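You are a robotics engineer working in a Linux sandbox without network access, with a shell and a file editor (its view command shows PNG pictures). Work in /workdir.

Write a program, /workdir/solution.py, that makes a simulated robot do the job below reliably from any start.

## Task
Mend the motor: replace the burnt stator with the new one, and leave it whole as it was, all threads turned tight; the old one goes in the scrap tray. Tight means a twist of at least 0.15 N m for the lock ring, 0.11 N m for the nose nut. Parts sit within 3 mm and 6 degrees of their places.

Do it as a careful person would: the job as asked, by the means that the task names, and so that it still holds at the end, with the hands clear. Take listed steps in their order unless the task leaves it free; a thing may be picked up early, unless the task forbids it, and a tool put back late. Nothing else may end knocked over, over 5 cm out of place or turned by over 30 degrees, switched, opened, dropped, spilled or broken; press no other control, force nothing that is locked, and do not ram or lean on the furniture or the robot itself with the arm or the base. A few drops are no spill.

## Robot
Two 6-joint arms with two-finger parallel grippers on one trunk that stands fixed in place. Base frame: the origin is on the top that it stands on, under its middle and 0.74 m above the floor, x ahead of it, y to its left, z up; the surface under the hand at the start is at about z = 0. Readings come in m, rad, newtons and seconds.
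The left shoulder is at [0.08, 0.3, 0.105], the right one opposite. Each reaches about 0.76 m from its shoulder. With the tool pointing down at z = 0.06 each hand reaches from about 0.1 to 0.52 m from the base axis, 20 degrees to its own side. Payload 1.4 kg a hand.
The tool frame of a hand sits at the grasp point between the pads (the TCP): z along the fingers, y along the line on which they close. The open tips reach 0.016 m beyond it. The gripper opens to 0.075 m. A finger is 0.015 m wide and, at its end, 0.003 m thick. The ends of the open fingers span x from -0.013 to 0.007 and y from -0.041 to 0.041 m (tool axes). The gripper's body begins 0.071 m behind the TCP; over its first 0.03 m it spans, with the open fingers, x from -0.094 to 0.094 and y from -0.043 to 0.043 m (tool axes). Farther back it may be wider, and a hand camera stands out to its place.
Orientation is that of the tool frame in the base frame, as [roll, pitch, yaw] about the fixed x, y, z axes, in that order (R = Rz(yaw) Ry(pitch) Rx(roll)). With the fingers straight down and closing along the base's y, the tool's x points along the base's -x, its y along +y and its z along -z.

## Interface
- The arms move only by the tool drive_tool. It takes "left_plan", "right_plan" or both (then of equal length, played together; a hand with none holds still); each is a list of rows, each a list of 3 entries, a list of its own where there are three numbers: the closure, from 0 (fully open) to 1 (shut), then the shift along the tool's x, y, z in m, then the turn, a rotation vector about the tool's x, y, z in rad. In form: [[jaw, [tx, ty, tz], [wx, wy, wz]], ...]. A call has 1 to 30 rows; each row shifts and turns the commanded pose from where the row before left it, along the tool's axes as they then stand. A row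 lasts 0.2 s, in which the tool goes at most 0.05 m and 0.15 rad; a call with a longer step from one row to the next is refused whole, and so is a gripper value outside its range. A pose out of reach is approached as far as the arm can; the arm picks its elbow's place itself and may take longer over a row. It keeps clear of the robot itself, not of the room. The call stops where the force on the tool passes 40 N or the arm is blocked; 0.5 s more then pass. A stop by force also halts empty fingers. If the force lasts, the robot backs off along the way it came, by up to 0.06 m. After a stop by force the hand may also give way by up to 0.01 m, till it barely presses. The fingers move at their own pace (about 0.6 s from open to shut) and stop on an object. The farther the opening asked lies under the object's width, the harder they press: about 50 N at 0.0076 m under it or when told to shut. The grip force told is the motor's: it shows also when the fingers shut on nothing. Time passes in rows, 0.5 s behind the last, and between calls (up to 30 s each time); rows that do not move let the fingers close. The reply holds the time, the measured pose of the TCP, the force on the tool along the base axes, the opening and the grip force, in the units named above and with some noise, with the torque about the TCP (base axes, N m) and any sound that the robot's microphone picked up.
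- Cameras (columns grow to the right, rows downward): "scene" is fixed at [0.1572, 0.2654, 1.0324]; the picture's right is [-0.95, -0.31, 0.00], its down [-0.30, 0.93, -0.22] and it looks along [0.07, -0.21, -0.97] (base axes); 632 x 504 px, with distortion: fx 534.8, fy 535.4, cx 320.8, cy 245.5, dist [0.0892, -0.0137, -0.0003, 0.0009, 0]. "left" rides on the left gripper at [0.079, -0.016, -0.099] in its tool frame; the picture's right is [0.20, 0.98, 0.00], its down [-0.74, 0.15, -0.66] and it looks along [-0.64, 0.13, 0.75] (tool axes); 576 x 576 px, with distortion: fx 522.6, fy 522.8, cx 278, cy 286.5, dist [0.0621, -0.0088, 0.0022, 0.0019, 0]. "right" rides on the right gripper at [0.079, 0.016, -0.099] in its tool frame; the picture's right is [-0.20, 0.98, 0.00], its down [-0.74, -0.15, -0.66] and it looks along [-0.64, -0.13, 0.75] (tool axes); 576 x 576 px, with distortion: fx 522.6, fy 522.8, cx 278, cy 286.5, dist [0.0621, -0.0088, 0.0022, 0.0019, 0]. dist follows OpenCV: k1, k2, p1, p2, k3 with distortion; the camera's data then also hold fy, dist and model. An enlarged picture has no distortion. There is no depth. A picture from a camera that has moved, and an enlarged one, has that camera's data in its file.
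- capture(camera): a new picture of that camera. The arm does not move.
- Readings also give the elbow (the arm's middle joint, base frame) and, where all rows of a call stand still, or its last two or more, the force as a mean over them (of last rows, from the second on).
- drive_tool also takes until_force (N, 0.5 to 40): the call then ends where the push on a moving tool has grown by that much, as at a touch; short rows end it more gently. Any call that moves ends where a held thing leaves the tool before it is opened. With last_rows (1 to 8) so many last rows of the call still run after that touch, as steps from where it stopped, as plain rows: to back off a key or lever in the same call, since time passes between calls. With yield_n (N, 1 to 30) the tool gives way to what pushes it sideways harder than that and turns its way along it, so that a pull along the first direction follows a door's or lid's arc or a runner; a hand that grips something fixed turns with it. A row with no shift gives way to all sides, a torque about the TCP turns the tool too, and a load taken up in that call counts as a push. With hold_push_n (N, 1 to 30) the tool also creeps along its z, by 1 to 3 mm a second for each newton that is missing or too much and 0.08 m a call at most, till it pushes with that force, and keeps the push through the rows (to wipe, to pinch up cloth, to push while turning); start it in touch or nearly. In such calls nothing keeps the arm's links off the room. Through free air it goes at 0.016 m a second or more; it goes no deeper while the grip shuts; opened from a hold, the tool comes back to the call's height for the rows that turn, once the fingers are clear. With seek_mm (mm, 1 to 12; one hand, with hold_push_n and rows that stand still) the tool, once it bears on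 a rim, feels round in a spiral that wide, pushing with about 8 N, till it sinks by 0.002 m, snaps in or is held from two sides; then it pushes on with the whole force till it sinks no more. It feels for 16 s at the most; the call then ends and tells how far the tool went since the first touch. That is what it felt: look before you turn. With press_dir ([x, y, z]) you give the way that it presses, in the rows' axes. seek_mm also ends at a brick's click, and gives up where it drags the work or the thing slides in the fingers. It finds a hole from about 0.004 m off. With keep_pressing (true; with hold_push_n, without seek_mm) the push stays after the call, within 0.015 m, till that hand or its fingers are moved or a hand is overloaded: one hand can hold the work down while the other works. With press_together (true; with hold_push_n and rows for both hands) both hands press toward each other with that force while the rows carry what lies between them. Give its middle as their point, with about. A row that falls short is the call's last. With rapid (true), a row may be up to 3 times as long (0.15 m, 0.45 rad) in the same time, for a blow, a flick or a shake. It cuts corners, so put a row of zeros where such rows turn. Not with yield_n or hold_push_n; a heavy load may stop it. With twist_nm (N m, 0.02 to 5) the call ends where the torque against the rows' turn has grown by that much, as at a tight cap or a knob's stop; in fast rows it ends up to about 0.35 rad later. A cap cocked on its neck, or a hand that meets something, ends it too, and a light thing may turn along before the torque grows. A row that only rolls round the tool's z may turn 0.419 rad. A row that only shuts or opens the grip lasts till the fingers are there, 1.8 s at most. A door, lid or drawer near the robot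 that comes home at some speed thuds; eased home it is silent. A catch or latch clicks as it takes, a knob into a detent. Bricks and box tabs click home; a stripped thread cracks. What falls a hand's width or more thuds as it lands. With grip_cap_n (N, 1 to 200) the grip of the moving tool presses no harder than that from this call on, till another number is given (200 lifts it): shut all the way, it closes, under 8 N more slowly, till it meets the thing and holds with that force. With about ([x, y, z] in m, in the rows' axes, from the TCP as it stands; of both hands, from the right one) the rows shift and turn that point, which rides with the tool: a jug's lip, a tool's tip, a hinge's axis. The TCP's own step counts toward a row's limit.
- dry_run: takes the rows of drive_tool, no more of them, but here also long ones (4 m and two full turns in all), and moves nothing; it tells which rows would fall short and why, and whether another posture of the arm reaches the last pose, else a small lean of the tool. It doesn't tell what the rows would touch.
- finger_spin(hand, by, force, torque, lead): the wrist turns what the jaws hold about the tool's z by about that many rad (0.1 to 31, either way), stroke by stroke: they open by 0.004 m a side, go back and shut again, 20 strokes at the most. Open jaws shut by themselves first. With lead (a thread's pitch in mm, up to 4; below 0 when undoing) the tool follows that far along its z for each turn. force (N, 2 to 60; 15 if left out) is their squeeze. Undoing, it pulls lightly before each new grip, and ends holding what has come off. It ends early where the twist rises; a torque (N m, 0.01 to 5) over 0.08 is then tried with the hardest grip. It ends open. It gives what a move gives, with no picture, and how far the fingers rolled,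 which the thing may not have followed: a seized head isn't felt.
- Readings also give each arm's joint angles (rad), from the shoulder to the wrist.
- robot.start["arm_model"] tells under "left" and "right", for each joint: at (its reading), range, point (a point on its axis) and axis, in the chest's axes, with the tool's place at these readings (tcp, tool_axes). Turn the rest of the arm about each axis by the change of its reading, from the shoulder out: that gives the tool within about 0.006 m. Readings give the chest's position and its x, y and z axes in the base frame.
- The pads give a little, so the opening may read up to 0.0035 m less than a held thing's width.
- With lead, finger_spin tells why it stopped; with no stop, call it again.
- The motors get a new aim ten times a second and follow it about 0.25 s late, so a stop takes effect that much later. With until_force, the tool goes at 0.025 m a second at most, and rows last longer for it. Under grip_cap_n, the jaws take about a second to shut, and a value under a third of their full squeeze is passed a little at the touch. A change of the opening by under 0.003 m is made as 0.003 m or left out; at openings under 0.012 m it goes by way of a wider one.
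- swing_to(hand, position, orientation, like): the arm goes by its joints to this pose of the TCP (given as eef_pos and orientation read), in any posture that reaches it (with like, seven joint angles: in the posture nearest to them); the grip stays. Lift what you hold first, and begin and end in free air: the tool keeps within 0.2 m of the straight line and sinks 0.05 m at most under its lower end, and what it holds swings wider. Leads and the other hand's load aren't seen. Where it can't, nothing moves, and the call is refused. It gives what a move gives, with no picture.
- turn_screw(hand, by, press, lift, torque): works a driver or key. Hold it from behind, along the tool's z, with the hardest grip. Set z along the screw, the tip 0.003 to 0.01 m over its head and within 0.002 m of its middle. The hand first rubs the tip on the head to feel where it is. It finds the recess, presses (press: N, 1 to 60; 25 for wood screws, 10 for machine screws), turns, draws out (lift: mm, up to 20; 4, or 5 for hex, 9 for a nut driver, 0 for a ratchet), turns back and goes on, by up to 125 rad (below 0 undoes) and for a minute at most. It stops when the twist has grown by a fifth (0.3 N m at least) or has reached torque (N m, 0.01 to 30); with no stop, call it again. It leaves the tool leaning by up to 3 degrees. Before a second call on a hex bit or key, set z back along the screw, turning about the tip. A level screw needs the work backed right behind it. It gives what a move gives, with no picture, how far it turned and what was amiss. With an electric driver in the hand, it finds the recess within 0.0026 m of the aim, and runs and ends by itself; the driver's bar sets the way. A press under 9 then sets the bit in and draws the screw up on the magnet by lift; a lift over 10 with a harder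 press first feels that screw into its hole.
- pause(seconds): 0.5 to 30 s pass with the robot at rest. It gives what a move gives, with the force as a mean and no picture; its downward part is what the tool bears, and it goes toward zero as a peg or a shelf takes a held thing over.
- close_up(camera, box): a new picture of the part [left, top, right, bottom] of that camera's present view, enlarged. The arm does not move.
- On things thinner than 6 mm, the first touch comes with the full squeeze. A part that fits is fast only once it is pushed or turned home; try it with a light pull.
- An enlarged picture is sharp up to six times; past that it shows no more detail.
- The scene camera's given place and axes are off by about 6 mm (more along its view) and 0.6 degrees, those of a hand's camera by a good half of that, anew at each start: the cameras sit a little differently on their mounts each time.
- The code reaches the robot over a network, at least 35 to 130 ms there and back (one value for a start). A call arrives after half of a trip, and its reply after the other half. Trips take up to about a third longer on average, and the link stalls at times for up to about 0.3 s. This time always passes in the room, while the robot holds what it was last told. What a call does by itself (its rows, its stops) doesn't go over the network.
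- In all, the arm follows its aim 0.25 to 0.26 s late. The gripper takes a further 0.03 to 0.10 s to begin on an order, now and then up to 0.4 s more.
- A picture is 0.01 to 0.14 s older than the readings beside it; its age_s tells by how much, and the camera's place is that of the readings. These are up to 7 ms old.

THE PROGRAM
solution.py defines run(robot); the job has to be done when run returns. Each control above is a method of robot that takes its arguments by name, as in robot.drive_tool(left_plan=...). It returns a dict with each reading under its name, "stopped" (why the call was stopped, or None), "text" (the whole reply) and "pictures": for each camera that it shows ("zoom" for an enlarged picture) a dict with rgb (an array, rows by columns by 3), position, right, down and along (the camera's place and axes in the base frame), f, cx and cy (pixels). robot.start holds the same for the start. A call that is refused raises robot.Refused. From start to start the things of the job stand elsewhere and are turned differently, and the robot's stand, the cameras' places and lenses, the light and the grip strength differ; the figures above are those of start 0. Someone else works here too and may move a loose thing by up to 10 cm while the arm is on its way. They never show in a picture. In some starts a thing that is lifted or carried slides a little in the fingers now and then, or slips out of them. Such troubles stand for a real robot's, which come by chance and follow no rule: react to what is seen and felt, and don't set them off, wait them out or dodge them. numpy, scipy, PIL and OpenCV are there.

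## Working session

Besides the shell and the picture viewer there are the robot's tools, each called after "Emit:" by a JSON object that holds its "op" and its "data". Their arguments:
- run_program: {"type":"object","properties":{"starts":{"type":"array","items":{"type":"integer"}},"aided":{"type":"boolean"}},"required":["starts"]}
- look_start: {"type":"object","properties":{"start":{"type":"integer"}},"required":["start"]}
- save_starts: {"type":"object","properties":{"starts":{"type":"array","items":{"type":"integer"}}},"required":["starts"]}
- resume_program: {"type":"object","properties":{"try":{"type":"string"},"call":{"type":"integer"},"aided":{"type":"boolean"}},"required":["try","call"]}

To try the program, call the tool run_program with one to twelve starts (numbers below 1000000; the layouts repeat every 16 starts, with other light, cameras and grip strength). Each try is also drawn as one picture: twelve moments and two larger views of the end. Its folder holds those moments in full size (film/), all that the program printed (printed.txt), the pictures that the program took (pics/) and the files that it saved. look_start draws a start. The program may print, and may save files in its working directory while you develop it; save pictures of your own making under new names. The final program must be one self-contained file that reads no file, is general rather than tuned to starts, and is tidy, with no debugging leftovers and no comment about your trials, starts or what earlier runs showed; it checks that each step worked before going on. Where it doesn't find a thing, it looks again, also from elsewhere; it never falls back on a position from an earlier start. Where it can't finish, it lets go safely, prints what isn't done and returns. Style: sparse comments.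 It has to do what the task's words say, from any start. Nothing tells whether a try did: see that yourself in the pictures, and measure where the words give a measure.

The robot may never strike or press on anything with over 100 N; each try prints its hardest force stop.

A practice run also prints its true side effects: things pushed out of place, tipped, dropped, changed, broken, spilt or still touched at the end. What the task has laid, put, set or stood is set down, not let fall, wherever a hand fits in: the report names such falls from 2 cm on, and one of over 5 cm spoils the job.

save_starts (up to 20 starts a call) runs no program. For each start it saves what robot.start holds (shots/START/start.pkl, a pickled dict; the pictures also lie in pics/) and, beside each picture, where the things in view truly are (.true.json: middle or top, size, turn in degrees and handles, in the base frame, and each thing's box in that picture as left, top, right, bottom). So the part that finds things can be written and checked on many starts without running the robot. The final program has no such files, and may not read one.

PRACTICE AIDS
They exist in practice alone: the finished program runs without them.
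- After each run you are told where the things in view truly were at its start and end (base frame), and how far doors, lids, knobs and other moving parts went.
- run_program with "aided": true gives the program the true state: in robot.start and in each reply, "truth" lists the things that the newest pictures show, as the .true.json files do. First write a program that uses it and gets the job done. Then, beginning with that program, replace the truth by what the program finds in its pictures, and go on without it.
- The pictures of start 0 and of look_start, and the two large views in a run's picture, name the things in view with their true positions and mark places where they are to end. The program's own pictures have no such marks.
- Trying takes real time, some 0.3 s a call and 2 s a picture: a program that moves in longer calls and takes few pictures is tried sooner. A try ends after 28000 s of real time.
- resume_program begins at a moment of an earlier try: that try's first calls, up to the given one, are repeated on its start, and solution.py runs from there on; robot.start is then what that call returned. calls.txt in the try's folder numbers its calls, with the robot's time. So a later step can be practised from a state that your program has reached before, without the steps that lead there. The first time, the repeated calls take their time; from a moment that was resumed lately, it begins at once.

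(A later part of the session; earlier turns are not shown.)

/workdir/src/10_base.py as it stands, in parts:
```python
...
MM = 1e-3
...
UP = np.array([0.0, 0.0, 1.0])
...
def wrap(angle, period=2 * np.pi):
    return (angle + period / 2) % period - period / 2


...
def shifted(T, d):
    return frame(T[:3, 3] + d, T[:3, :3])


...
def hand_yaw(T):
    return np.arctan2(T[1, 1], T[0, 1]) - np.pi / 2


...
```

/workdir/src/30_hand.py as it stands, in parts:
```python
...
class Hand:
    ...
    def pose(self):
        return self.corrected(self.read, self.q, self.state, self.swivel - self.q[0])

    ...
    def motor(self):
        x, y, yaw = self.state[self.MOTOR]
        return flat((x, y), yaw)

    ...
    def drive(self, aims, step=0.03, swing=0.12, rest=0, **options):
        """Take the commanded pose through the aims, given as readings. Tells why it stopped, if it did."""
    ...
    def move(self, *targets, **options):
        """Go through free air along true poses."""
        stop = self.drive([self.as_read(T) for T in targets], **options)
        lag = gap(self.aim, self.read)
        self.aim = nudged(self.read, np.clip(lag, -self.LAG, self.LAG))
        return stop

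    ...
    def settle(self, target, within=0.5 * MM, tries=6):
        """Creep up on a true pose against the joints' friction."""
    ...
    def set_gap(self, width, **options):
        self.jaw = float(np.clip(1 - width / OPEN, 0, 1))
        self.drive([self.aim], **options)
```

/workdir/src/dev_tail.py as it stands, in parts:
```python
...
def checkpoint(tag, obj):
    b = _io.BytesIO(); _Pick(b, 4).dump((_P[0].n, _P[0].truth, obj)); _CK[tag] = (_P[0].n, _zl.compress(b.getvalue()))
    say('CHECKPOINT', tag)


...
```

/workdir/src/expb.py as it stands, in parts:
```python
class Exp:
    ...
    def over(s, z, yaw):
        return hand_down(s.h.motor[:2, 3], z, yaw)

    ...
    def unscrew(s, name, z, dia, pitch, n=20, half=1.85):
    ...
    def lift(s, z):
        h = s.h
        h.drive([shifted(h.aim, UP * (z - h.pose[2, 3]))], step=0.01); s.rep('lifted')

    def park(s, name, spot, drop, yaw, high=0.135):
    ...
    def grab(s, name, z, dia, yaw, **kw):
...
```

```bash
cd /workdir && cat src/expb.py src/dev_tail.py mk.py p1.py p2.py vw.py
```

```text
class Exp:
    def __init__(s, robot):
        s.h = h = Hand(robot); s.robot = robot
        T = robot.truth
        m = np.array(T['nose nut']['centre'][:2]); myaw = T['nose nut']['yaw'] * DEG
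        h.state[h.MOTOR] = [*m, myaw]
        say('seat', h.learn_seat(View(robot.start['pictures']['left'])), h.state[h.SEAT] * 1e3)
        s.az = az = bearing(m - h.chain.base)
        h.move(shifted(h.pose, [-0.03, 0, 0.025]))
        s.yaw0 = yaw0 = az + wrap(myaw - az, np.pi)
        for i, (yaw, back) in enumerate([(az - 0.9, 0.06), (az, 0.07), (yaw0, 0.07), (yaw0, 0.03)]):
            h.move(hand_down(h.motor[:2, 3] - heading(yaw) * back, 0.14, yaw))
            before = h.pose
            ok = h.learn_plate(h.look(), i == 0)
            say('plate', ok, gap(h.pose, before) * ([1e3] * 3 + [57.3] * 3), h.state[h.MOTOR] * [1e3, 1e3, 57.3])
        say(np.degrees(h.state[:9]))

    def rep(s, tag):
        h = s.h
        P = inverse(h.motor) @ h.pose
        say(tag, 'p', P[:3, 3] * 1e3, 'tilt', -P[:2, 2] * 57.3, 'roll %.0f' % (wrap(hand_yaw(h.pose) - s.az) / DEG), 'lag', gap(h.aim, h.read) * ([1e3] * 3 + [57.3] * 3), 'w %.1f' % (h.width * 1e3), h.force, h.reply['left_torque'], h.reply['left_grasp_force'])

    def see(s, tag, name=None):
        h = s.h
        v = h.look(); s.last = v; before = h.pose; ok = h.learn_plate(v)
        say('see', tag, ok, gap(h.pose, before) * ([1e3] * 3 + [57.3] * 3), truth(name))
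        s.keep(tag, name, v)
        return v

    def keep(s, tag, name, v):
        h = s.h
        _VIEWS.append(dict(n=s.robot.n, tag=tag, name=name, rgb=np.clip(v.rgb / v.gain + 0.5, 0, 255).astype(np.uint8), gain=v.gain, f=v.f, c=v.c, k=v.k, pose=v.pose, tool=h.pose, motor=h.motor, width=h.width, truth=dict(s.robot.truth)))

    def snap(s, tag, name, box=None):
        v = s.h.look(box); s.keep(tag, name, v); return v

    def over(s, z, yaw):
        return hand_down(s.h.motor[:2, 3], z, yaw)

    def arc(s, z0, z1, a, b, step=0.14):
        n = int(np.ceil(abs(b - a) / step))
        return [s.h.as_read(s.over(z0 + (z1 - z0) * t, a + (b - a) * t)) for t in np.arange(1, n + 1) / n]

    def spot(s, r, a):
        return s.h.chain.base + r * heading(a)

    def unscrew(s, name, z, dia, pitch, n=20, half=1.85):
        h = s.h; a, b = s.az - half, s.az + half
        for i in range(n):
            h.settle(s.over(z, a), 1.0 * MM, 2)
            h.set_gap(0); s.rep('shut')
            dz = pitch * half / np.pi
            h.drive(s.arc(z + 2 * MM, z + dz + 5 * MM, a, b), swing=0.15)
            s.rep('turned'); s.see('turned', name)
            if h.pose[2, 3] - z - dz > 2.0 * MM:
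                h.drive([shifted(h.aim, UP * 6 * MM)]); s.rep('pull')
                if h.pose[2, 3] - z - dz > 7 * MM:
                    say('FREE'); return True
            h.drive([shifted(h.read, UP * MM)])
            h.set_gap(dia + 0.018)
            z += dz
            h.drive(s.arc(z, z, b, a), swing=0.15)

    def lift(s, z):
        h = s.h
        h.drive([shifted(h.aim, UP * (z - h.pose[2, 3]))], step=0.01); s.rep('lifted')

    def park(s, name, spot, drop, yaw, high=0.135):
        h = s.h
        h.move(shifted(h.pose, UP * (high - h.pose[2, 3])), hand_down(spot, high, yaw), hand_down(spot, drop + 0.012, yaw))
        s.snap('held', name); s.snap('heldzoom', name, [180, 130, 380, 330]); say('held', truth(name), h.pose[:3, 3] * 1e3)
        stop = h.drive([shifted(h.aim, UP * -0.017)], step=0.005)
        say('down', stop, h.pose[:3, 3] * 1e3, 'lag', gap(h.aim, h.read) * 1e3, h.force, 'expected', drop * 1e3)
        h.drive([shifted(h.read, UP * 0)])
        h.set_gap(min(OPEN, h.width + 0.02))
        h.move(hand_down(spot, 0.06, yaw), hand_down(spot - 0.02 * heading(yaw), 0.08, yaw))
        s.snap('parked', name); say('parked', spot, truth(name), s.robot.truth[name]['size'])
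        h.move(hand_down(spot, high, yaw))

    def grab(s, name, z, dia, yaw, **kw):
        h = s.h
        h.set_gap(min(OPEN, dia + 0.02))
        h.move(hand_down(h.motor[:2, 3] - heading(yaw) * 0.04, 0.135, yaw)); s.see('standoff', name)
        h.move(s.over(0.13, yaw), s.over(z + 0.008, yaw)); s.see('around', name)
        h.move(s.over(z, yaw))
        h.settle(s.over(z, yaw), 0.7 * MM, 3); s.rep('settled')
        h.set_gap(0, **kw); s.rep('shut'); s.see('shut', name)


import pickle as _pk, time as _tm, io as _io, base64 as _b64, zlib as _zl
np.set_printoptions(linewidth=220, suppress=True, precision=2)
_LOG = []
_TXT = []
_CK = {}
_VIEWS = []
_P = []
_RESUME = None


def say(*a):
    _TXT.append('#%d ' % (_P[0].n if _P else 0) + ' '.join(('%.2f' % x) if isinstance(x, float) else str(x) for x in a))


class _Pick(_pk.Pickler):
    def persistent_id(s, o):
        if isinstance(o, _Proxy): return 'robot'
        if isinstance(o, type) and o.__module__ == _Proxy.__module__ and globals().get(o.__name__) is o: return o.__name__


class _Unpick(_pk.Unpickler):
    def persistent_load(s, k):
        return _P[0] if k == 'robot' else globals()[k]


def checkpoint(tag, obj):
    b = _io.BytesIO(); _Pick(b, 4).dump((_P[0].n, _P[0].truth, obj)); _CK[tag] = (_P[0].n, _zl.compress(b.getvalue()))
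    say('CHECKPOINT', tag)


def truth(name):
    t = _P[0].truth.get(name)
    return t and '%s %s z%s yaw %s tilt %s (n%d)' % (name, t['centre'], t['foot_top_z'], t['yaw'], t['tilt'], t['n'])


class _Proxy:
    def __init__(s, robot):
        s._r = robot; s.start = robot.start; s.Refused = robot.Refused; s.n = 0; s.truth = {}
        s._keep('start', {}, robot.start)

    def _keep(s, name, kw, r):
        for t in r.get('truth', []):
            if 'centre' in t: s.truth[t['name']] = dict(t, n=s.n)
        _LOG.append((s.n, name, kw, {k: (v if k != 'pictures' else {c: {a: b for a, b in p.items() if a != 'rgb'} for c, p in v.items()}) for k, v in r.items()}))

    def __getattr__(s, name):
        f = getattr(s._r, name)

        def g(**kw):
            r = f(**kw); s.n += 1; s._keep(name, kw, r)
            extra = [l for l in r['text'].split('\n') if l and not l.startswith(('left_', 'right_', 'chest', 'clock', 'left joints', 'truth', 'stops so far'))]
            if name not in ('capture', 'close_up') and (r.get('stopped') or extra):
                say('   ', name, {k: v for k, v in kw.items() if 'plan' not in k}, '|', r.get('stopped'), '|', str(extra)[:400])
            return r
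        return g


_run = run


def run(robot):
    p = _Proxy(robot); _P.append(p); t = _tm.time()
    try:
        if _RESUME:
            p.n, p.truth, obj = _Unpick(_io.BytesIO(_zl.decompress(_b64.b64decode(_RESUME)))).load()
            resume(p, obj)
        else:
            _run(p)
    except Exception:
        import traceback; say(traceback.format_exc()); print(traceback.format_exc()[-600:])
    finally:
        say('real', round(_tm.time() - t), 'calls', p.n)
        _pk.dump(_LOG, open('log.pkl', 'wb')); _pk.dump(_CK, open('ck.pkl', 'wb')); _pk.dump(_VIEWS, open('views.pkl', 'wb')); open('say.txt', 'w').write('\n'.join(_TXT) + '\n')
# usage: mk.py "files" [run tag]
import sys,pickle,base64,ast
src=''.join(open('/workdir/src/'+f+'.py').read() for f in sys.argv[1].split())+open('/workdir/src/dev_tail.py').read()
if len(sys.argv)>2:
    n,b=pickle.load(open('/workdir/runs/%s/ck.pkl'%sys.argv[2],'rb'))[sys.argv[3]]
    src=src.replace('_RESUME = None','_RESUME = %r'%base64.b64encode(b).decode());print('resume at call',n)
ast.parse(src);open('/workdir/solution.py','w').write(src)
from lib import *
from mont import mont
G=load_src('10_base.py','20_plate.py','25_parts.py')
globals().update({k:v for k,v in G.items() if k[0]!='_'})
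np.set_printoptions(linewidth=220,suppress=True,formatter={'float':'{:6.2f}'.format})
KINDS={k.name:k for k in (NUT,WASHER,PROPELLER,BELL,SPACER,RING,OLD,NEW)}
def views(run):
    out=[]
    for d in pickle.load(open('runs/%s/views.pkl'%run,'rb')):
        P=d['pose']
        v=View(dict(rgb=d['rgb'],f=d['f'][0],fy=d['f'][1],cx=d['c'][0],cy=d['c'][1],dist=d['k'],position=P[:3,3],right=P[:3,0],down=P[:3,1],along=P[:3,2]),d['gain'])
        v.d=d;v.hidden=hand_mask(v,inverse(d['tool'])@P,d['width']);out.append(v)
    return out
def draw(v,kind=None,T=None,zoom=None):
    im=np.clip(v.rgb*1.2,0,255).astype(np.uint8).copy()
    im[v.hidden^ndimage.binary_erosion(v.hidden)]=(255,0,255)
    if kind is None:return im
    pts,_=kind.contour(apply(inverse(T),v.pose[:3,3]));px=v.project(apply(T,pts))
    c=(px.min(0)+px.max(0))/2;r=(px.max(0)-px.min(0)).max()*0.62;s=300/r
    im=cv2.warpAffine(im,np.array([[s,0,300-s*c[0]],[0,s,300-s*c[1]]]),(600,600),flags=cv2.INTER_CUBIC)
    for p in (px-c)*s+300:cv2.circle(im,tuple(np.round(p*8).astype(int)),10,(255,255,0),-1,cv2.LINE_AA,3)
    return im
if __name__=='__main__':
    V=views('013_start0');ims=[draw(V[i]) for i in(6,22,53)]
    for i in (2,4,11,18,27,24,33,48,50):
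        v=V[i];k=KINDS[v.d['name']];ims.append(draw(v,k,shifted(v.d['motor'],UP*k.seat)))
    mont(ims,'tmp/m.png',4,480)
from p1 import *
import time
V=views('013_start0');ims=[]
X,Y,Z=np.eye(3)
depth={'propeller washer':19.5,'long propeller':18.5,'rotor bell':31.5,'brass spacer':18,'lock ring':21.5,'burnt stator':19.5}
for i in (5,6,7,12,13,14,19,20,21,28,44,45,46,51,53,54):
    v=V[i];k=KINDS[v.d['name']];tool=v.d['tool'];t=time.time();E=Edges(v)
    g=tool@frame([0,0,depth[k.name]*MM],np.diag([-1.,1,-1]))
    g,s=E.search(k,g,lattice(tool[:3,0],tool[:3,2],6*MM,MM),MM)
    T,q=E.refine(k,g,np.array([2*MM,0.5*MM,2*MM,0.01,0.03,1e-3]),tool[:3,:3])
    L=inverse(tool)@T
    print(i,v.d['tag'],k.name[-6:],'%.2f %.2f'%(s,q),L[:3,3]*1e3,L[:2,2]/DEG,'%.2f s'%(time.time()-t))
    if i in(7,14,21,28,46,54):ims.append(draw(v,k,T))
for i in (0,1,8,15,22,47,59,60):
    v=V[i];k=KINDS[v.d['name']];t=time.time();E=Edges(v)
    c=np.array(v.d['truth'][k.name]['centre']);g=flat(c[:2])
    g,s=E.search(k,g,lattice(X,Y,15*MM,MM),MM)
    T,q=E.refine(k,g,np.array([3*MM,3*MM,2*MM,0.01,0.01,1e-3]))
    print(i,v.d['tag'],k.name[-6:],'%.2f %.2f'%(s,q),(T[:3,3]-c*[1,1,0])*1e3,T[:2,2]/DEG,'%.2f s'%(time.time()-t))
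    if i in(0,1,15,22,59,60):ims.append(draw(v,k,T))
mont(ims,'tmp/m.png',4,480)
import sys,pickle,cv2,numpy as np
from mont import mont
V=pickle.load(open('runs/%s/views.pkl'%sys.argv[1],'rb'))
if len(sys.argv)==2:
    print([(i,v['n'],v['tag'],(v['name'] or '').split(' ')[-1]) for i,v in enumerate(V)])
else:
    mont([V[int(i)]['rgb'] for i in sys.argv[3:]],'tmp/m.png',int(sys.argv[2]),1800//int(sys.argv[2]))
```

View /workdir/start0/pics/000_scene.png

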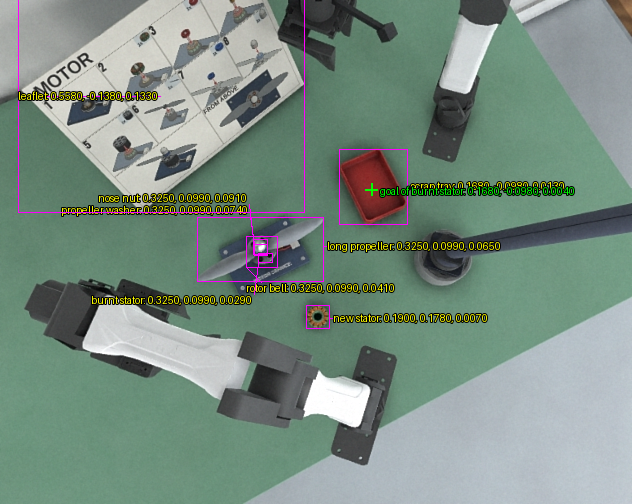

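```bash
cd /workdir && ls runs && cat src/exp4.py src/exp5.py && cat lib.py mont.py && ls runs/013_start0 && ls shots/0 shots/0/pics && nproc
```

```text
002_start0
003_start14
004_start0
005_start0
005_start4
005_start7
007_start14
008_start24
008_start8
009_start0
010_start0
011_start0
012_start0
013_start0
014_start0
014_start1
014_start13
014_start16
014_start2
014_start3
015_start14
016_start14
017_start14


def run(robot): pass


def resume(robot, e):
    h = e.h; az = e.az
    p = e.spot(0.25, -0.1)
    h.move(hand_down(p - heading(-0.1) * 0.01, 0.07, -0.1)); e.snap('parked', 'nose nut'); e.snap('zoom', 'nose nut', [160, 60, 400, 300])
    h.move(hand_down(p, 0.135, -0.1))
    e.grab('propeller washer', 0.0905, 0.025, e.yaw0)
    assert 0.02 < h.width < 0.027
    e.lift(0.125); e.see('lifted', 'propeller washer')
    e.park('propeller washer', e.spot(0.25, 0.15), 0.0205, 0.15)
    checkpoint('prop', e)
    e.grab('long propeller', 0.079, 0.025, e.yaw0)
    assert 0.02 < h.width < 0.027
    e.lift(0.125); e.see('lifted', 'long propeller')
    e.park('long propeller', e.spot(0.36, 0.2), 0.019, 0.2 + np.pi / 2)
    checkpoint('bell', e)
    e.grab('rotor bell', 0.056, 0.054, az)
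    e.lift(0.14); e.see('lifted', 'rotor bell')
    e.park('rotor bell', e.spot(0.25, 0.5), 0.033, 0.5, 0.14)
    checkpoint('spacer', e)
    h.move(hand_down(h.motor[:2, 3] - heading(az) * 0.04, 0.135, az))
    e.see('standoff', 'brass spacer'); e.snap('zoom', 'brass spacer', [200, 80, 400, 280])
    e.grab('brass spacer', 0.064, 0.016, az)
    assert 0.012 < h.width < 0.018
    e.lift(0.125); e.see('lifted', 'brass spacer')
    e.park('brass spacer', e.spot(0.18, -0.05), 0.018, -0.05)
    checkpoint('ring', e)
    a = az - 1.85
    h.set_gap(0.046)
    h.move(hand_down(h.motor[:2, 3] - heading(az) * 0.04, 0.135, az)); e.see('standoff', 'lock ring'); e.snap('zoom', 'lock ring', [200, 80, 400, 280])
    h.move(e.over(0.13, az), e.over(0.07, az)); h.drive(e.arc(0.07, 0.06, az, a), swing=0.15); e.see('around', 'lock ring')
    h.move(e.over(0.0545, a))
    if not e.unscrew('lock ring', 0.0545, 0.028, 1.4 * MM, 16): return
    checkpoint('ringfree', e)
    e.lift(0.125); e.see('lifted', 'lock ring')
    e.park('lock ring', e.spot(0.18, 0.35), 0.018, 0.35)
    checkpoint('stator', e)
    e.grab('burnt stator', 0.041, 0.042, az)
    assert 0.036 < h.width < 0.045
    e.lift(0.125); e.see('lifted', 'burnt stator')
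    tray = np.array(robot.truth['scrap tray']['centre'][:2]); ta = bearing(tray - h.chain.base)
    h.move(hand_down(e.spot(0.3, ta), 0.125, ta)); e.snap('tray', 'scrap tray')
    e.park('burnt stator', tray, 0.023, ta, 0.085)
    h.move(hand_down(e.spot(0.3, ta), 0.125, ta)); e.snap('tray', 'scrap tray')
    h.move(hand_down(h.motor[:2, 3] - heading(az) * 0.04, 0.135, az)); e.see('bare', None); e.snap('zoom', None, [200, 80, 400, 280])
    p = np.array(robot.truth['new stator']['centre'][:2]); pa = bearing(p - h.chain.base)
    h.move(hand_down(p - heading(pa) * 0.02, 0.135, pa), hand_down(p - heading(pa) * 0.0, 0.07, pa)); e.snap('parked', 'new stator'); e.snap('zoom', 'new stator', [160, 30, 400, 270])
    checkpoint('new', e)


def copper(v):
    rg, gb, lv = tints(v.rgb)
    m = (rg > 0.1) & (gb > 0.15)
    lab, n = ndimage.label(ndimage.binary_closing(m, iterations=6))
    if not n: return None
    k = np.bincount(lab.ravel())[1:].argmax() + 1
    P = v.on_level(np.argwhere(m & (lab == k))[:, ::-1], 0.012)[:, :2]
    return np.array(cv2.minEnclosingCircle((P * 1000).astype(np.float32))[0]) / 1000


def run(robot):
    e = Exp(robot); h = e.h
    home = e.spot(0.25, 0.2)
    def pick(gap_):
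        p = np.array(robot.truth['new stator']['centre'][:2]); pa = bearing(p - h.chain.base)
        h.set_gap(0.07)
        h.move(shifted(h.pose, UP * (0.12 - h.pose[2, 3])), hand_down(p, 0.12, pa), hand_down(p, 0.06, pa))
        p = copper(h.look())
        h.move(hand_down(p, 0.04, pa), hand_down(p, 0.0185, pa)); h.settle(hand_down(p, 0.0185, pa), MM, 2)
        h.set_gap(gap_); state('picked')
        h.move(hand_down(p, 0.06, pa)); state('lifted')
    def state(tag):
        h.look(); t = robot.truth['new stator']
        say(tag, 't', float(h.reply['clock']), 'rel', apply(inverse(h.pose), t['centre']) * 1e3, 'tilt', t['tilt'], 'yaw', round(wrap(t['yaw'] * DEG - hand_yaw(h.pose)) / DEG), 'w', h.width * 1e3, h.reply['left_grasp_force'], t['n'])
    for gap_ in (0, 0.039):
        pick(gap_)
        for i in range(8):
            stop = h.move(hand_down(e.spot(0.2, 0.1), 0.06, 0.1), hand_down(e.spot(0.25, 0.5), 0.06, 0.5), hand_down(e.spot(0.25, 0.1), 0.06, 0.1), step=0.02)
            state('carried')
            if stop or h.reply['left_grasp_force'] < 2:
                h.move(hand_down(e.spot(0.2, 0.3), 0.13, 0.3)); h.set_gap(0.07); state('lost')
                if robot.truth['new stator']['tilt'] % 180 > 5: return
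                pick(gap_)
        h.move(hand_down(home, 0.016, 0.2)); h.set_gap(0.07); h.move(hand_down(home, 0.06, 0.2)); state('put')
import sys,glob,json,pickle,os
from PIL import Image
def load_src(*files):
    g={'__name__':'sol'}
    src=''.join(open('/workdir/src/'+f).read() for f in files)
    exec(compile(src,'sol','exec'),g);return g
def pic(f):
    f=f[:-4] if f.endswith('.png') else f
    import numpy as np
    p=json.load(open(f+'.json'));p['rgb']=np.array(Image.open(f+'.png').convert('RGB'));return p
import sys
from PIL import Image, ImageDraw
def mont(files,out,cols=3,w=None,labels=None):
    ims=[Image.open(f).convert('RGB') if isinstance(f,str) else Image.fromarray(f) for f in files]
    if w: ims=[i.resize((w,int(i.height*w/i.width)),Image.LANCZOS) for i in ims]
    W=max(i.width for i in ims);H=max(i.height for i in ims)
    rows=(len(ims)+cols-1)//cols
    M=Image.new('RGB',(W*cols,H*rows))
    for k,i in enumerate(ims):
        l=labels[k] if labels else (files[k].split('/')[-1] if isinstance(files[k],str) else str(k))
        ImageDraw.Draw(i).text((3,3),l,fill=(255,255,0))
        M.paste(i,(k%cols*W,k//cols*H))
    M.save(out)
if __name__=='__main__':
    mont(sys.argv[4:],sys.argv[1],int(sys.argv[2]),int(sys.argv[3]) or None)
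calls.txt
ck.pkl
film
film.png
log.pkl
pics
printed.txt
say.txt
solution.py
views.pkl
shots/0:
pics
start.pkl

shots/0/pics:
000_left.json
000_left.png
000_left.true.json
000_right.json
000_right.png
000_right.true.json
000_scene.json
000_scene.png
000_scene.true.json
2
```

```bash
cd /workdir && for s in 2 3 13; do echo == $s; grep -E "carried|lost|real|Error" runs/014_start$s/say.txt | cut -c1-130 | head -6; done; cat src/exp3.py; grep -E "turned p|pull|FREE" runs/012_start0/say.txt | cut -c1-220 | head -16
```

```text
== 2
#20 carried t 23.20 rel [118.   -60.07  52.73] tilt 0 yaw 18 w 0.00 39.60 20
#22 carried t 26.60 rel [118.26 -59.5   52.62] tilt 0 yaw 18 w 0.00 39.00 22
#24 carried t 30.10 rel [117.65 -58.94  52.05] tilt 0 yaw 18 w 0.00 39.20 24
#26 carried t 33.40 rel [117.37 -59.54  52.61] tilt 0 yaw 18 w 0.00 40.20 26
#28 carried t 36.80 rel [117.18 -58.97  51.71] tilt 0 yaw 18 w 0.00 39.90 28
#30 carried t 40.20 rel [116.65 -58.64  51.6 ] tilt 0 yaw 18 w 0.00 39.40 30
== 3
#20 carried t 22.30 rel [ 1.   -0.97 76.81] tilt 0 yaw -109 w 0.00 42.90 20
#23 lost t 24.50 rel [ 0.75 -1.69 76.71] tilt 0 yaw -109 w 70.40 0.10 23
#34 carried t 32.20 rel [-0.12  0.32 79.72] tilt 0 yaw -109 w 0.00 39.50 34
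#37 lost t 34.50 rel [-0.91  0.57 78.9 ] tilt 0 yaw -109 w 70.00 0.10 37
#48 carried t 42.10 rel [ 0.24 -2.43 79.41] tilt 0 yaw -110 w 0.00 43.30 48
#51 lost t 44.40 rel [-0.07 -4.11 79.31] tilt 0 yaw -110 w 69.60 0.10 51
== 13
#20 carried t 23.50 rel [132.09 -65.95  52.8 ] tilt 0 yaw 109 w 0.00 37.10 20
#22 carried t 27.10 rel [133.62 -64.88  52.67] tilt 0 yaw 109 w 0.00 36.90 22
#24 carried t 30.70 rel [134.16 -65.92  52.5 ] tilt 0 yaw 109 w 0.00 37.20 24
#26 carried t 34.40 rel [132.94 -66.75  51.83] tilt 0 yaw 109 w 0.00 37.20 26
#28 carried t 38.00 rel [133.74 -66.55  53.25] tilt 0 yaw 109 w 0.00 36.90 28
#30 carried t 41.70 rel [133.67 -66.84  53.3 ] tilt 0 yaw 109 w 0.00 37.00 30


def run(robot): pass


def resume(robot, e):
    h = e.h; az = e.az
    h.drive(e.arc(0.102, 0.102, az - 1.6, az - 1.85), swing=0.15)
    if not e.unscrew('nose nut', 0.1025, 0.022, 1.3 * MM, 8): return
    checkpoint('nutfree', e)
    e.lift(0.135); e.see('lifted', 'nose nut')
    e.park('nose nut', e.spot(0.25, -0.1), 0.018, -0.1)
    checkpoint('washer', e)
    e.grab('propeller washer', 0.0875, 0.025, e.yaw0)
    e.lift(0.125); e.see('lifted', 'propeller washer')
    e.park('propeller washer', e.spot(0.25, 0.15), 0.0175, 0.15)
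    checkpoint('prop', e)
    e.grab('long propeller', 0.0775, 0.025, e.yaw0)
    e.lift(0.125); e.see('lifted', 'long propeller')
    e.park('long propeller', e.spot(0.35, 0.2), 0.0175, 0.2 + np.pi / 2)
    checkpoint('bell', e)
    e.grab('rotor bell', 0.056, 0.054, az)
    e.lift(0.14); e.see('lifted', 'rotor bell')
    e.park('rotor bell', e.spot(0.25, 0.5), 0.033, 0.5, 0.14)
    h.move(hand_down(h.motor[:2, 3] - heading(az) * 0.04, 0.135, az)); e.see('standoff', 'brass spacer')
    h.look([150, 50, 400, 300])
    say(robot.truth['brass spacer'], robot.truth['lock ring'])
    checkpoint('spacer', e)
```

```bash
cd /workdir && cat > src/exp7.py <<'EOF'


def run(robot):
    e = Exp(robot); h = e.h; az = e.az
    mode = 'A' if h.motor[1, 3] < 0.13 else 'B'
    a, b = az - 1.85, az + 1.85
    h.set_gap(0.042)
    h.move(e.over(0.135, az)); h.drive(e.arc(0.135, 0.13, az, a), swing=0.15); h.move(e.over(0.095, a))
    if not e.unscrew('nose nut', 0.095, 0.022, 1.25 * MM, 16): return
    checkpoint('nutfree', e)
    resume(robot, e)


def press(e, z, tag):
    h = e.h
    stop = h.drive([shifted(h.aim, UP * (z - h.pose[2, 3]))], step=0.003, rest=2)
    e.rep(tag + ' ' + str(stop))


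def resume(robot, e):
    h = e.h; az = e.az
    mode = 'A' if h.motor[1, 3] < 0.13 else 'B'
    a, b = az - 1.85, az + 1.85
    name = 'nose nut'
    e.lift(0.128); e.see('lifted', name)
    if mode == 'A':
        h.move(e.over(0.112, b)); h.settle(e.over(0.110, b)); e.see('above', name)
        press(e, 0.098, 'press'); e.see('pressed', name)
        z = h.pose[2, 3]
        for i in range(16):
            dz = 1.25 * MM * 1.85 / np.pi
            stop = h.drive(e.arc(z - 3 * MM, z - dz - 3 * MM, b, a), swing=0.15, twist_nm=0.15)
            e.rep('turned %s' % stop); e.see('turned', name)
            if stop: break
            z = h.pose[2, 3] + 0.5 * MM
            h.drive([shifted(h.read, UP * 0)])
            h.set_gap(0.04)
            h.drive(e.arc(z, z, a, b), swing=0.15)
            h.settle(e.over(z, b), MM, 2); h.set_gap(0); e.rep('shut')
        for tw in (0.2, 0.3, 0.4, 0.6, 0.9):
            h.drive([shifted(h.read, UP * 0)])
            h.set_gap(0.04); y = az + wrap(hand_yaw(h.pose) - az)
            h.drive(e.arc(z, z, y, az + 0.6), swing=0.15)
            h.settle(e.over(z, az + 0.6), MM, 2); h.set_gap(0); e.rep('shut')
            for k in range(1):
                stop = h.drive(e.arc(z, z, az + 0.6, az - 0.4, 0.035), swing=0.05, twist_nm=tw)
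                e.rep('tight %s %s' % (tw, stop)); e.see('tight', name)
        h.set_gap(0.05); h.move(shifted(h.pose, UP * 0.04))
        return
    h.move(e.over(0.128, az))
    e.park(name, e.spot(0.25, -0.1), 0.017, -0.1)
    for name, z, dia, rise, yaw, spot in (('propeller washer', 0.0895, 0.025, 0.018, e.yaw0, (0.25, 0.15, 0.0195, 0.15)), ('long propeller', 0.078, 0.025, 0.0285, e.yaw0, (0.36, 0.2, 0.018, 0.2 + np.pi / 2)), ('rotor bell', 0.050, 0.054, 0.034, az, None)):
        e.grab(name, z, dia, yaw)
        e.lift(z + rise + 0.008); e.see('lifted', name)
        for off in ([0, 0], [1, 0], [0, -1.5], [2, 0], [0, 3]):
            d = np.r_[off, 0] * MM
            h.settle(shifted(e.over(z + rise + 0.003, yaw), d)); e.rep('above %s' % off)
            press(e, z + rise - 0.006, 'press'); e.see('pressed', name)
            e.lift(z + rise + 0.006)
            if h.reply['left_grasp_force'] < 5 or h.width < dia - 0.004: return
        if spot:
            e.park(name, e.spot(*spot[:2]), spot[2], spot[3])
    h.settle(e.over(z + rise + 0.003, yaw)); press(e, z - 0.003, 'home'); e.see('home', name)
    h.set_gap(0.075); e.lift(0.12); e.see('end', name)
EOF
python3 mk.py "10_base 20_plate 30_hand expb exp7"
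```

```text
(no output)
```

Emit:
{"op": "run_program", "data": {"starts": [8,4], "aided": true}}

```text
start 8: the program ran to its end; ended at 436 s after 213 calls; force stops 0; side effects: none; picture: runs/018_start8/film.png
truly, at the start (base frame, m): new stator middle [0.188, 0.022, 0.007], turned -106.0 degrees; rotor bell middle [0.325, 0.099, 0.041], turned -135.0 degrees; long propeller middle [0.325, 0.099, 0.065], turned -135.0 degrees; propeller washer middle [0.325, 0.099, 0.074], turned -135.0 degrees; nose nut middle [0.325, 0.099, 0.091], turned -135.0 degrees; burnt stator middle [0.325, 0.099, 0.029], turned -135.0 degrees; scrap tray top [0.219, -0.12, 0.004], turned -135.0 degrees; scrap tray middle [0.219, -0.12, 0.013], turned -135.0 degrees; leaflet middle [0.579, -0.121, 0.133], turned -137.0 degrees
truly, at the end (base frame, m): new stator middle [0.188, 0.022, 0.007], turned -106.0 degrees; rotor bell middle [0.325, 0.099, 0.041], turned -135.0 degrees; long propeller middle [0.325, 0.099, 0.065], turned -135.0 degrees; propeller washer middle [0.325, 0.099, 0.074], turned -135.0 degrees; lock ring middle [0.325, 0.099, 0.04], turned -135.0 degrees; nose nut middle [0.325, 0.099, 0.091], turned 27.0 degrees; burnt stator middle [0.325, 0.099, 0.029], turned -135.0 degrees; scrap tray top [0.219, -0.12, 0.004], turned -135.0 degrees; scrap tray middle [0.219, -0.12, 0.013], turned -135.0 degrees; leaflet middle [0.579, -0.121, 0.133], turned -137.0 degrees

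start 4: the program ran to its end; ended at 289 s after 141 calls; force stops 0; side effects: none; picture: runs/018_start4/film.png
truly, at the start (base frame, m): new stator middle [0.454, 0.113, 0.007], turned -35.0 degrees; rotor bell middle [0.325, 0.17, 0.041], turned -135.0 degrees; long propeller middle [0.325, 0.17, 0.065], turned -135.0 degrees; propeller washer middle [0.325, 0.17, 0.074], turned -135.0 degrees; nose nut middle [0.325, 0.17, 0.091], turned -135.0 degrees; burnt stator middle [0.325, 0.17, 0.029], turned -135.0 degrees; scrap tray top [0.226, 0.024, 0.004], turned -69.0 degrees; scrap tray middle [0.226, 0.024, 0.013], turned -69.0 degrees; leaflet middle [0.602, -0.117, 0.133], turned -135.0 degrees
truly, at the end (base frame, m): new stator middle [0.454, 0.113, 0.007], turned -35.0 degrees; rotor bell middle [0.325, 0.17, 0.041], turned -135.0 degrees; long propeller middle [0.325, 0.17, 0.065], turned -135.0 degrees; propeller washer middle [0.326, 0.17, 0.074], turned 53.0 degrees; lock ring middle [0.325, 0.17, 0.04], turned -135.0 degrees; nose nut middle [0.248, 0.308, 0.011], turned -129.0 degrees; burnt stator middle [0.325, 0.17, 0.029], turned -135.0 degrees; scrap tray top [0.226, 0.024, 0.004], turned -69.0 degrees; scrap tray middle [0.226, 0.024, 0.013], turned -69.0 degrees; leaflet middle [0.602, -0.117, 0.133], turned -135.0 degrees
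```

```bash
cd /workdir && sed -n '/FREE/,$p' runs/018_start8/say.txt | grep -v "shut p" | sed -e 's/nose nut//' -e 's/  */ /g' | cut -c1-215 | head -70
```

```text
#82 FREE
#82 CHECKPOINT nutfree
#83 lifted p [ 3.11 -1.27 128.14] tilt [-0.22 0.27] roll 106 lag [ 1.78 0.78 2.49 -0.04 -0.3 0.21] w 21.8 [ 0.6 -0.2 -1. ] [0.01, -0.07, 0.01] 54.60
#84 see lifted True [ 0.89 -0.44 -0.27 0.01 -0.02 0.2 ] [0.322, 0.097, 0.125] z[0.112, 0.138] yaw 27.0 tilt 1 (n84)
#92 see above True [-0.19 -0.06 -0.04 -0.02 0.01 0.01] [0.325, 0.099, 0.107] z[0.094, 0.12] yaw 28.0 tilt 0 (n92)
#93 press None p [ -0.57 0.5 101.22] tilt [ 0.17 -0.2 ] roll 106 lag [ 1.31 2.02 -2.5 -0.04 -0.17 -0.19] w 21.8 [ 1.1 -0.1 1.2] [0.15, 0.11, 0.0] 55.00
#94 see pressed True [-0.08 0.16 0.3 -0. 0.03 0.04] [0.325, 0.099, 0.098] z[0.086, 0.111] yaw 28.0 tilt 0 (n94)
#95 turned None p [ 1.45 0.58 101.31] tilt [-0.2 -0.06] roll -105 lag [ 1.37 2.02 -3.7 0.17 -0.11 -0.43] w 21.8 [-1.7 1.7 0. ] [-0.17, 0.03, 0.09] 55.10
#96 see turned True [ 0.52 -0.06 -0.38 -0.02 -0.01 0.02] [0.325, 0.099, 0.098] z[0.085, 0.11] yaw 177.0 tilt 0 (n96)
#103 turned None p [ 0.62 0.88 101.62] tilt [-0.22 -0.19] roll -105 lag [ 0.22 1.6 -3.88 0.25 0. -0.62] w 20.8 [ 4.7 -3.8 3.7] [-0.04, 0.3, 0.08] 54.60
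#104 see turned True [-0.04 0.39 -0.53 0.01 0.01 0.2 ] [0.325, 0.099, 0.097] z[0.084, 0.109] yaw -34.0 tilt 0 (n104)
#111 turned None p [ 0.57 0.74 101.71] tilt [-0.04 -0.04] roll -105 lag [ 0.28 1.42 -3.84 0.01 0.03 -0.74] w 21.1 [1.4 0. 1.6] [-0.35, -0.06, 0.07] 54.70
#112 see turned True [ 0.6 0.36 -0.46 0.01 -0.02 0.15] [0.325, 0.099, 0.096] z[0.083, 0.109] yaw 112.0 tilt 0 (n112)
#119 turned None p [ 0.75 0.86 101.53] tilt [-0.22 -0.18] roll -105 lag [ 0.26 1.65 -3.45 0.25 -0.01 -0.48] w 21.7 [ 1.9 -1.5 4. ] [-0.11, 0.14, 0.05] 55.40
#120 see turned True [ 0.32 0.29 -0.28 0.03 -0.03 0.12] [0.325, 0.099, 0.095] z[0.083, 0.108] yaw -99.0 tilt 0 (n120)
#127 turned None p [ -0.31 0.89 102.02] tilt [ 0.08 -0.1 ] roll -105 lag [-0.47 0.91 -3.97 -0.03 0.16 -0.61] w 21.1 [ 1.1 -1.5 2.2] [-0.2, -0.15, 0.05] 54.80
#128 see turned True [ 0.34 0.21 -0.15 0.04 -0.04 0.06] [0.325, 0.099, 0.095] z[0.082, 0.107] yaw 53.0 tilt 0 (n128)
#135 turned None p [ 1.03 0.85 102.25] tilt [-0.06 0.15] roll -105 lag [ 0.48 1.8 -3.68 -0.12 -0.11 -0.77] w 21.1 [ 2. -0.1 2.9] [-0.11, -0.04, 0.05] 55.30
#136 see turned True [ 0.28 0.31 -0.31 0.04 -0.03 0.09] [0.325, 0.099, 0.094] z[0.081, 0.107] yaw -159.0 tilt 0 (n136)
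#143 turned None p [ 0.92 0.92 102.37] tilt [-0.02 0.03] roll -105 lag [ 0.35 1.77 -3.67 -0.08 0.01 -0.85] w 21.7 [ 4.1 -3.6 2.1] [0.02, 0.12, 0.1] 55.30
#144 see turned True [ 0.3 0.23 -0.42 0. -0.01 0.13] [0.325, 0.099, 0.093] z[0.08, 0.106] yaw -10.0 tilt 0 (n144)
#151 turned None p [ 1.17 1.08 102.42] tilt [0.1 0.18] roll -105 lag [ 0.4 2.05 -3.72 -0.28 -0.01 -0.92] w 21.1 [0.3 2.3 0.3] [-0.07, 0.03, 0.08] 54.90
#152 see turned True [ 0.24 0.09 -0.37 0.01 -0.02 0.1 ] [0.325, 0.099, 0.092] z[0.08, 0.105] yaw 144.0 tilt 0 (n152)
#159 turned None p [ 0.41 1.11 102.62] tilt [0.22 0.17] roll -105 lag [-0.12 1.56 -3.81 -0.35 0.08 -1.03] w 21.1 [ 2.9 -0.1 3.3] [-0.16, -0.07, 0.06] 55.40
#160 see turned True [ 0.6 0.6 -0.3 0.06 -0.06 0.09] [0.325, 0.099, 0.092] z[0.079, 0.104] yaw -68.0 tilt 0 (n160)
#167 turned None p [ 0.15 1.02 102.93] tilt [0.46 0.14] roll -105 lag [-0.32 1.24 -3.84 -0.5 0.27 -0.91] w 21.8 [ 1.6 -0.6 2.6] [-0.08, 0.06, 0.04] 55.60
#168 see turned True [ 0.24 0.3 -0.25 0.04 -0.04 0.07] [0.325, 0.099, 0.091] z[0.078, 0.104] yaw 81.0 tilt 0 (n168)
#175 drive_tool {'twist_nm': 0.15} | stopped in row 8 (left hand): the torque grew by the amount asked; the commanded pose is now the measured one | ['stopped in row 8 (left hand): the torque grew by the amount aske
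#175 turned stopped in row 8 (left hand): the torque grew by the amount asked; the commanded pose is now the measured one p [ -1.25 1.48 103.51] tilt [ 0.41 -0.03] roll 56 lag [0. 0. 0. 0. 0. 0.] w 20.9 [1.8 0. 0.6]
#176 see turned True [-0.84 0.06 -0.23 0. 0.02 -0.2 ] [0.325, 0.099, 0.091] z[0.078, 0.103] yaw 35.0 tilt 0 (n176)
#181 drive_tool {'twist_nm': 0.2} | stopped in row 7 (left hand): the torque grew by the amount asked; the commanded pose is now the measured one | ['stopped in row 7 (left hand): the torque grew by the amount asked
#181 tight 0.2 stopped in row 7 (left hand): the torque grew by the amount asked; the commanded pose is now the measured one p [ 0.44 0.17 103.84] tilt [-0.3 -0.29] roll 27 lag [0. 0. 0. 0. 0. 0.] w 21.6 [ 0.9 -0.8 
#182 see tight True [ 0. 0.32 -0.27 0.02 0.03 0.03] [0.325, 0.099, 0.091] z[0.078, 0.103] yaw 27.0 tilt 0 (n182)
#188 drive_tool {'twist_nm': 0.3} | stopped in row 3 (left hand): the torque grew by the amount asked; the commanded pose is now the measured one | ['stopped in row 3 (left hand): the torque grew by the amount asked
#188 tight 0.3 stopped in row 3 (left hand): the torque grew by the amount asked; the commanded pose is now the measured one p [ 0.22 0.45 102.57] tilt [-0.58 0.05] roll 34 lag [0. 0. 0. 0. 0. 0.] w 21.3 [ 0. -0.6 -
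#189 see tight True [ 0.06 -0.03 -0.15 -0.02 -0.02 0.02] [0.325, 0.099, 0.091] z[0.078, 0.103] yaw 27.0 tilt 0 (n189)
#194 drive_tool {'twist_nm': 0.4} | stopped in row 25 (left hand): the torque grew by the amount asked; the commanded pose is now the measured one | ['stopped in row 25 (left hand): the torque grew by the amount ask
#194 tight 0.4 stopped in row 25 (left hand): the torque grew by the amount asked; the commanded pose is now the measured one p [ 0.04 1.26 102.88] tilt [ 0.04 -0.12] roll -10 lag [0. 0. 0. 0. 0. 0.] w 21.1 [0. 0.4 
#195 see tight True [ 0.19 0.19 -0.47 -0.01 -0.02 -0.01] [0.325, 0.099, 0.091] z[0.078, 0.103] yaw 27.0 tilt 0 (n195)
#202 tight 0.6 None p [ -0.34 0.45 103.74] tilt [-0.12 -0.21] roll -19 lag [-0.08 0.57 -0.44 0.04 0.14 -3.53] w 21.7 [ 1.2 -0.8 0.8] [-0.03, 0.0, 0.51] 54.90
#203 see tight True [ 0.07 0.08 -0.3 -0.01 -0.01 0.09] [0.325, 0.099, 0.091] z[0.078, 0.103] yaw 27.0 tilt 0 (n203)
#210 tight 0.9 None p [ 0.19 0.9 104.18] tilt [ 0.12 -0.2 ] roll -20 lag [-0.02 1.26 -0.91 -0.13 0.31 -3.17] w 21.7 [ 5.9 -3.2 2.1] [0.01, 0.01, 0.45] 55.10
#211 see tight True [ 0.32 0.3 -0.6 0.01 -0.02 0.06] [0.325, 0.099, 0.091] z[0.078, 0.103] yaw 27.0 tilt 0 (n211)
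#213 drive_tool {} | None | ['left hand out of reach, approached as far as the arm can: row 2 (row 2: joint 4 at its end (1 is at the shoulder); short by 0.004 m and 0.0 rad)']
#213 real 393 calls 213
```

```bash
cd /workdir && sed -n '/FREE/,$p' runs/018_start4/say.txt | sed -e 's/propeller washer//' -e 's/  */ /g' | cut -c1-215 | head -50
```

```text
(no output)
```

```bash
cd /workdir && grep -E "^#1(75|81|88|94) (turned|tight)" runs/018_start8/say.txt | sed -e 's/stopped in.*measured one//' -e 's/  */ /g'| cut -c1-200; grep -E "turned|pull|real|Err" runs/018_start4/say.txt | sed -e 's/propeller washer//' -e 's/  */ /g' | cut -c1-190 | tail -24
```

```text
#175 turned p [ -1.25 1.48 103.51] tilt [ 0.41 -0.03] roll 56 lag [0. 0. 0. 0. 0. 0.] w 20.9 [1.8 0. 0.6] [-0.23, 0.0, -0.24] 55.10
#181 tight 0.2 p [ 0.44 0.17 103.84] tilt [-0.3 -0.29] roll 27 lag [0. 0. 0. 0. 0. 0.] w 21.6 [ 0.9 -0.8 1.3] [0.03, -0.01, -0.13] 54.90
#188 tight 0.3 p [ 0.22 0.45 102.57] tilt [-0.58 0.05] roll 34 lag [0. 0. 0. 0. 0. 0.] w 21.3 [ 0. -0.6 -0.2] [-0.01, -0.02, -0.06] 55.20
#194 tight 0.4 p [ 0.04 1.26 102.88] tilt [ 0.04 -0.12] roll -10 lag [0. 0. 0. 0. 0. 0.] w 21.1 [0. 0.4 0.2] [0.0, 0.0, -0.05] 54.50
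#58 see turned True [-0.11 -0.1 -0.03 -0.01 0.01 -0.03] nose nut [0.325, 0.17, 0.095] z[0.082, 0.108] yaw 11.0 tilt 0 (n58)
#64 turned p [ 0.44 -0.61 98.86] tilt [-0.17 0.35] roll 105 lag [ 0.51 -0.53 6.35 -0.11 -0.36 1. ] w 21.6 [ 1. -0.9 -0.6] [-0.08, -0.45, -0.07] 49.90
#65 see turned True [-0.2 -0.39 0.3 -0.05 0.01 -0.03] nose nut [0.325, 0.17, 0.096] z[0.083, 0.108] yaw -138.0 tilt 0 (n65)
#72 turned p [ 0.81 -0.18 100.88] tilt [-0.26 -0.04] roll 105 lag [ 0.46 0.04 5. 0.22 -0.16 0.48] w 21.7 [ 3.3 -1.9 -0.2] [0.06, -0.05, -0.1] 50.20
#73 see turned True [-0.08 -0.19 0.01 -0.02 -0.01 -0.04] nose nut [0.325, 0.17, 0.096] z[0.084, 0.109] yaw 73.0 tilt 0 (n73)
#80 turned p [ 0.68 -0.29 101.5 ] tilt [-0.23 0.12] roll 105 lag [ 0.46 -0.16 5.15 0.09 -0.25 0.72] w 20.9 [ 0.6 -1. 0.7] [0.03, -0.35, -0.11] 50.10
#81 see turned True [-0.02 -0.31 0.22 -0.03 0. -0.02] nose nut [0.325, 0.17, 0.097] z[0.084, 0.11] yaw -78.0 tilt 0 (n81)
#88 turned p [ 0.21 -0.54 103.12] tilt [-0.02 -0.08] roll 105 lag [ 0.26 -0.63 4.22 0.07 0.06 0.88] w 21.5 [ 0.8 -1. -1. ] [0.1, -0.14, -0.09] 49.90
#89 see turned True [-0.23 -0.29 0.23 -0.04 0.04 -0.06] nose nut [0.325, 0.17, 0.098] z[0.085, 0.111] yaw 134.0 tilt 0 (n89)
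#96 turned p [ -0.89 1.5 104.4 ] tilt [ 0.05 -0.55] roll 106 lag [-1.9 -0.03 3.65 0.36 0.43 0.37] w 21.8 [ 3.3 -0.8 1. ] [-0.05, 0.01, -0.06] 49.50
#97 see turned True [-0.02 -0.03 0.37 -0.01 -0.01 0.03] nose nut [0.328, 0.169, 0.1] z[0.088, 0.113] yaw -16.0 tilt 1 (n97)
#104 turned p [ 0.56 0.22 105.67] tilt [-0.51 -0.42] roll 105 lag [-0.01 0.03 3.13 0.65 -0.05 0.7 ] w 21.1 [ 0.8 -1.5 -1. ] [0.01, -0.02, -0.02] 50.00
#105 see turned True [-0.08 0.18 -0.04 -0.03 0.04 -0.01] nose nut [0.325, 0.17, 0.1] z[0.087, 0.113] yaw -167.0 tilt 1 (n105)
#112 turned p [ -0.69 0.69 106.6 ] tilt [-0.3 -0.61] roll 106 lag [-1.21 -0.55 2.95 0.64 0.23 0.3 ] w 21.4 [ 2.2 -0.5 1.5] [-0.03, 0.01, 0.0] 49.70
#113 see turned True [ 0.17 -0.31 0.29 -0.04 0.01 0.01] nose nut [0.326, 0.169, 0.1] z[0.087, 0.114] yaw 47.0 tilt 2 (n113)
#114 pull p [ 0.81 -3.27 110.21] tilt [-0.66 0.15] roll 106 lag [ 2.79 -2.55 5.65 0.33 -0.55 0.25] w 21.3 [-0.3 -1.1 -1.8] [-0.04, -0.03, 0.02] 50.10
#120 turned p [ -0.61 -1.87 106.61] tilt [-0.09 0.22] roll 105 lag [ 0.63 -2.19 3.69 -0.08 -0.22 0.57] w 0.0 [ 2. -1. 0.] [0.03, 0.02, -0.05] 35.70
#121 see turned True [-0.24 0.42 0.39 0.01 0.01 -0. ] nose nut [0.248, 0.308, 0.011] z[-0.004, 0.027] yaw -129.0 tilt 87 (n121)
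#128 turned p [ -1.58 -1.32 107.77] tilt [0.02 0.16] roll 105 lag [-0.4 -2.62 3.26 -0.14 -0.1 0.69] w 0.0 [ 2.3 -1.8 2.2] [0.01, 0.05, -0.06] 38.90
#129 see turned True [0.03 0.42 0.31 0.01 0. 0.04] nose nut [0.248, 0.308, 0.011] z[-0.004, 0.027] yaw -129.0 tilt 87 (n129)
#130 pull p [ -1.18 -2.33 111.58] tilt [-0.26 0.46] roll 105 lag [ 0.6 -2.62 5.76 -0.12 -0.5 0.47] w 0.0 [ 2.9 -0.7 0. ] [0.04, 0.03, -0.03] 38.70
#137 turned p [ -1.68 -0.99 108.21] tilt [-0.16 0.32] roll 105 lag [-0.74 -2.44 3.58 -0.1 -0.33 0.57] w 0.0 [ 1.8 -0.6 -0.5] [0.01, 0.0, -0.06] 38.90
#138 see turned True [-0.2 0.08 0.04 -0.02 0.04 -0.02] nose nut [0.248, 0.308, 0.011] z[-0.004, 0.027] yaw -129.0 tilt 87 (n138)
#141 real 235 calls 141
```

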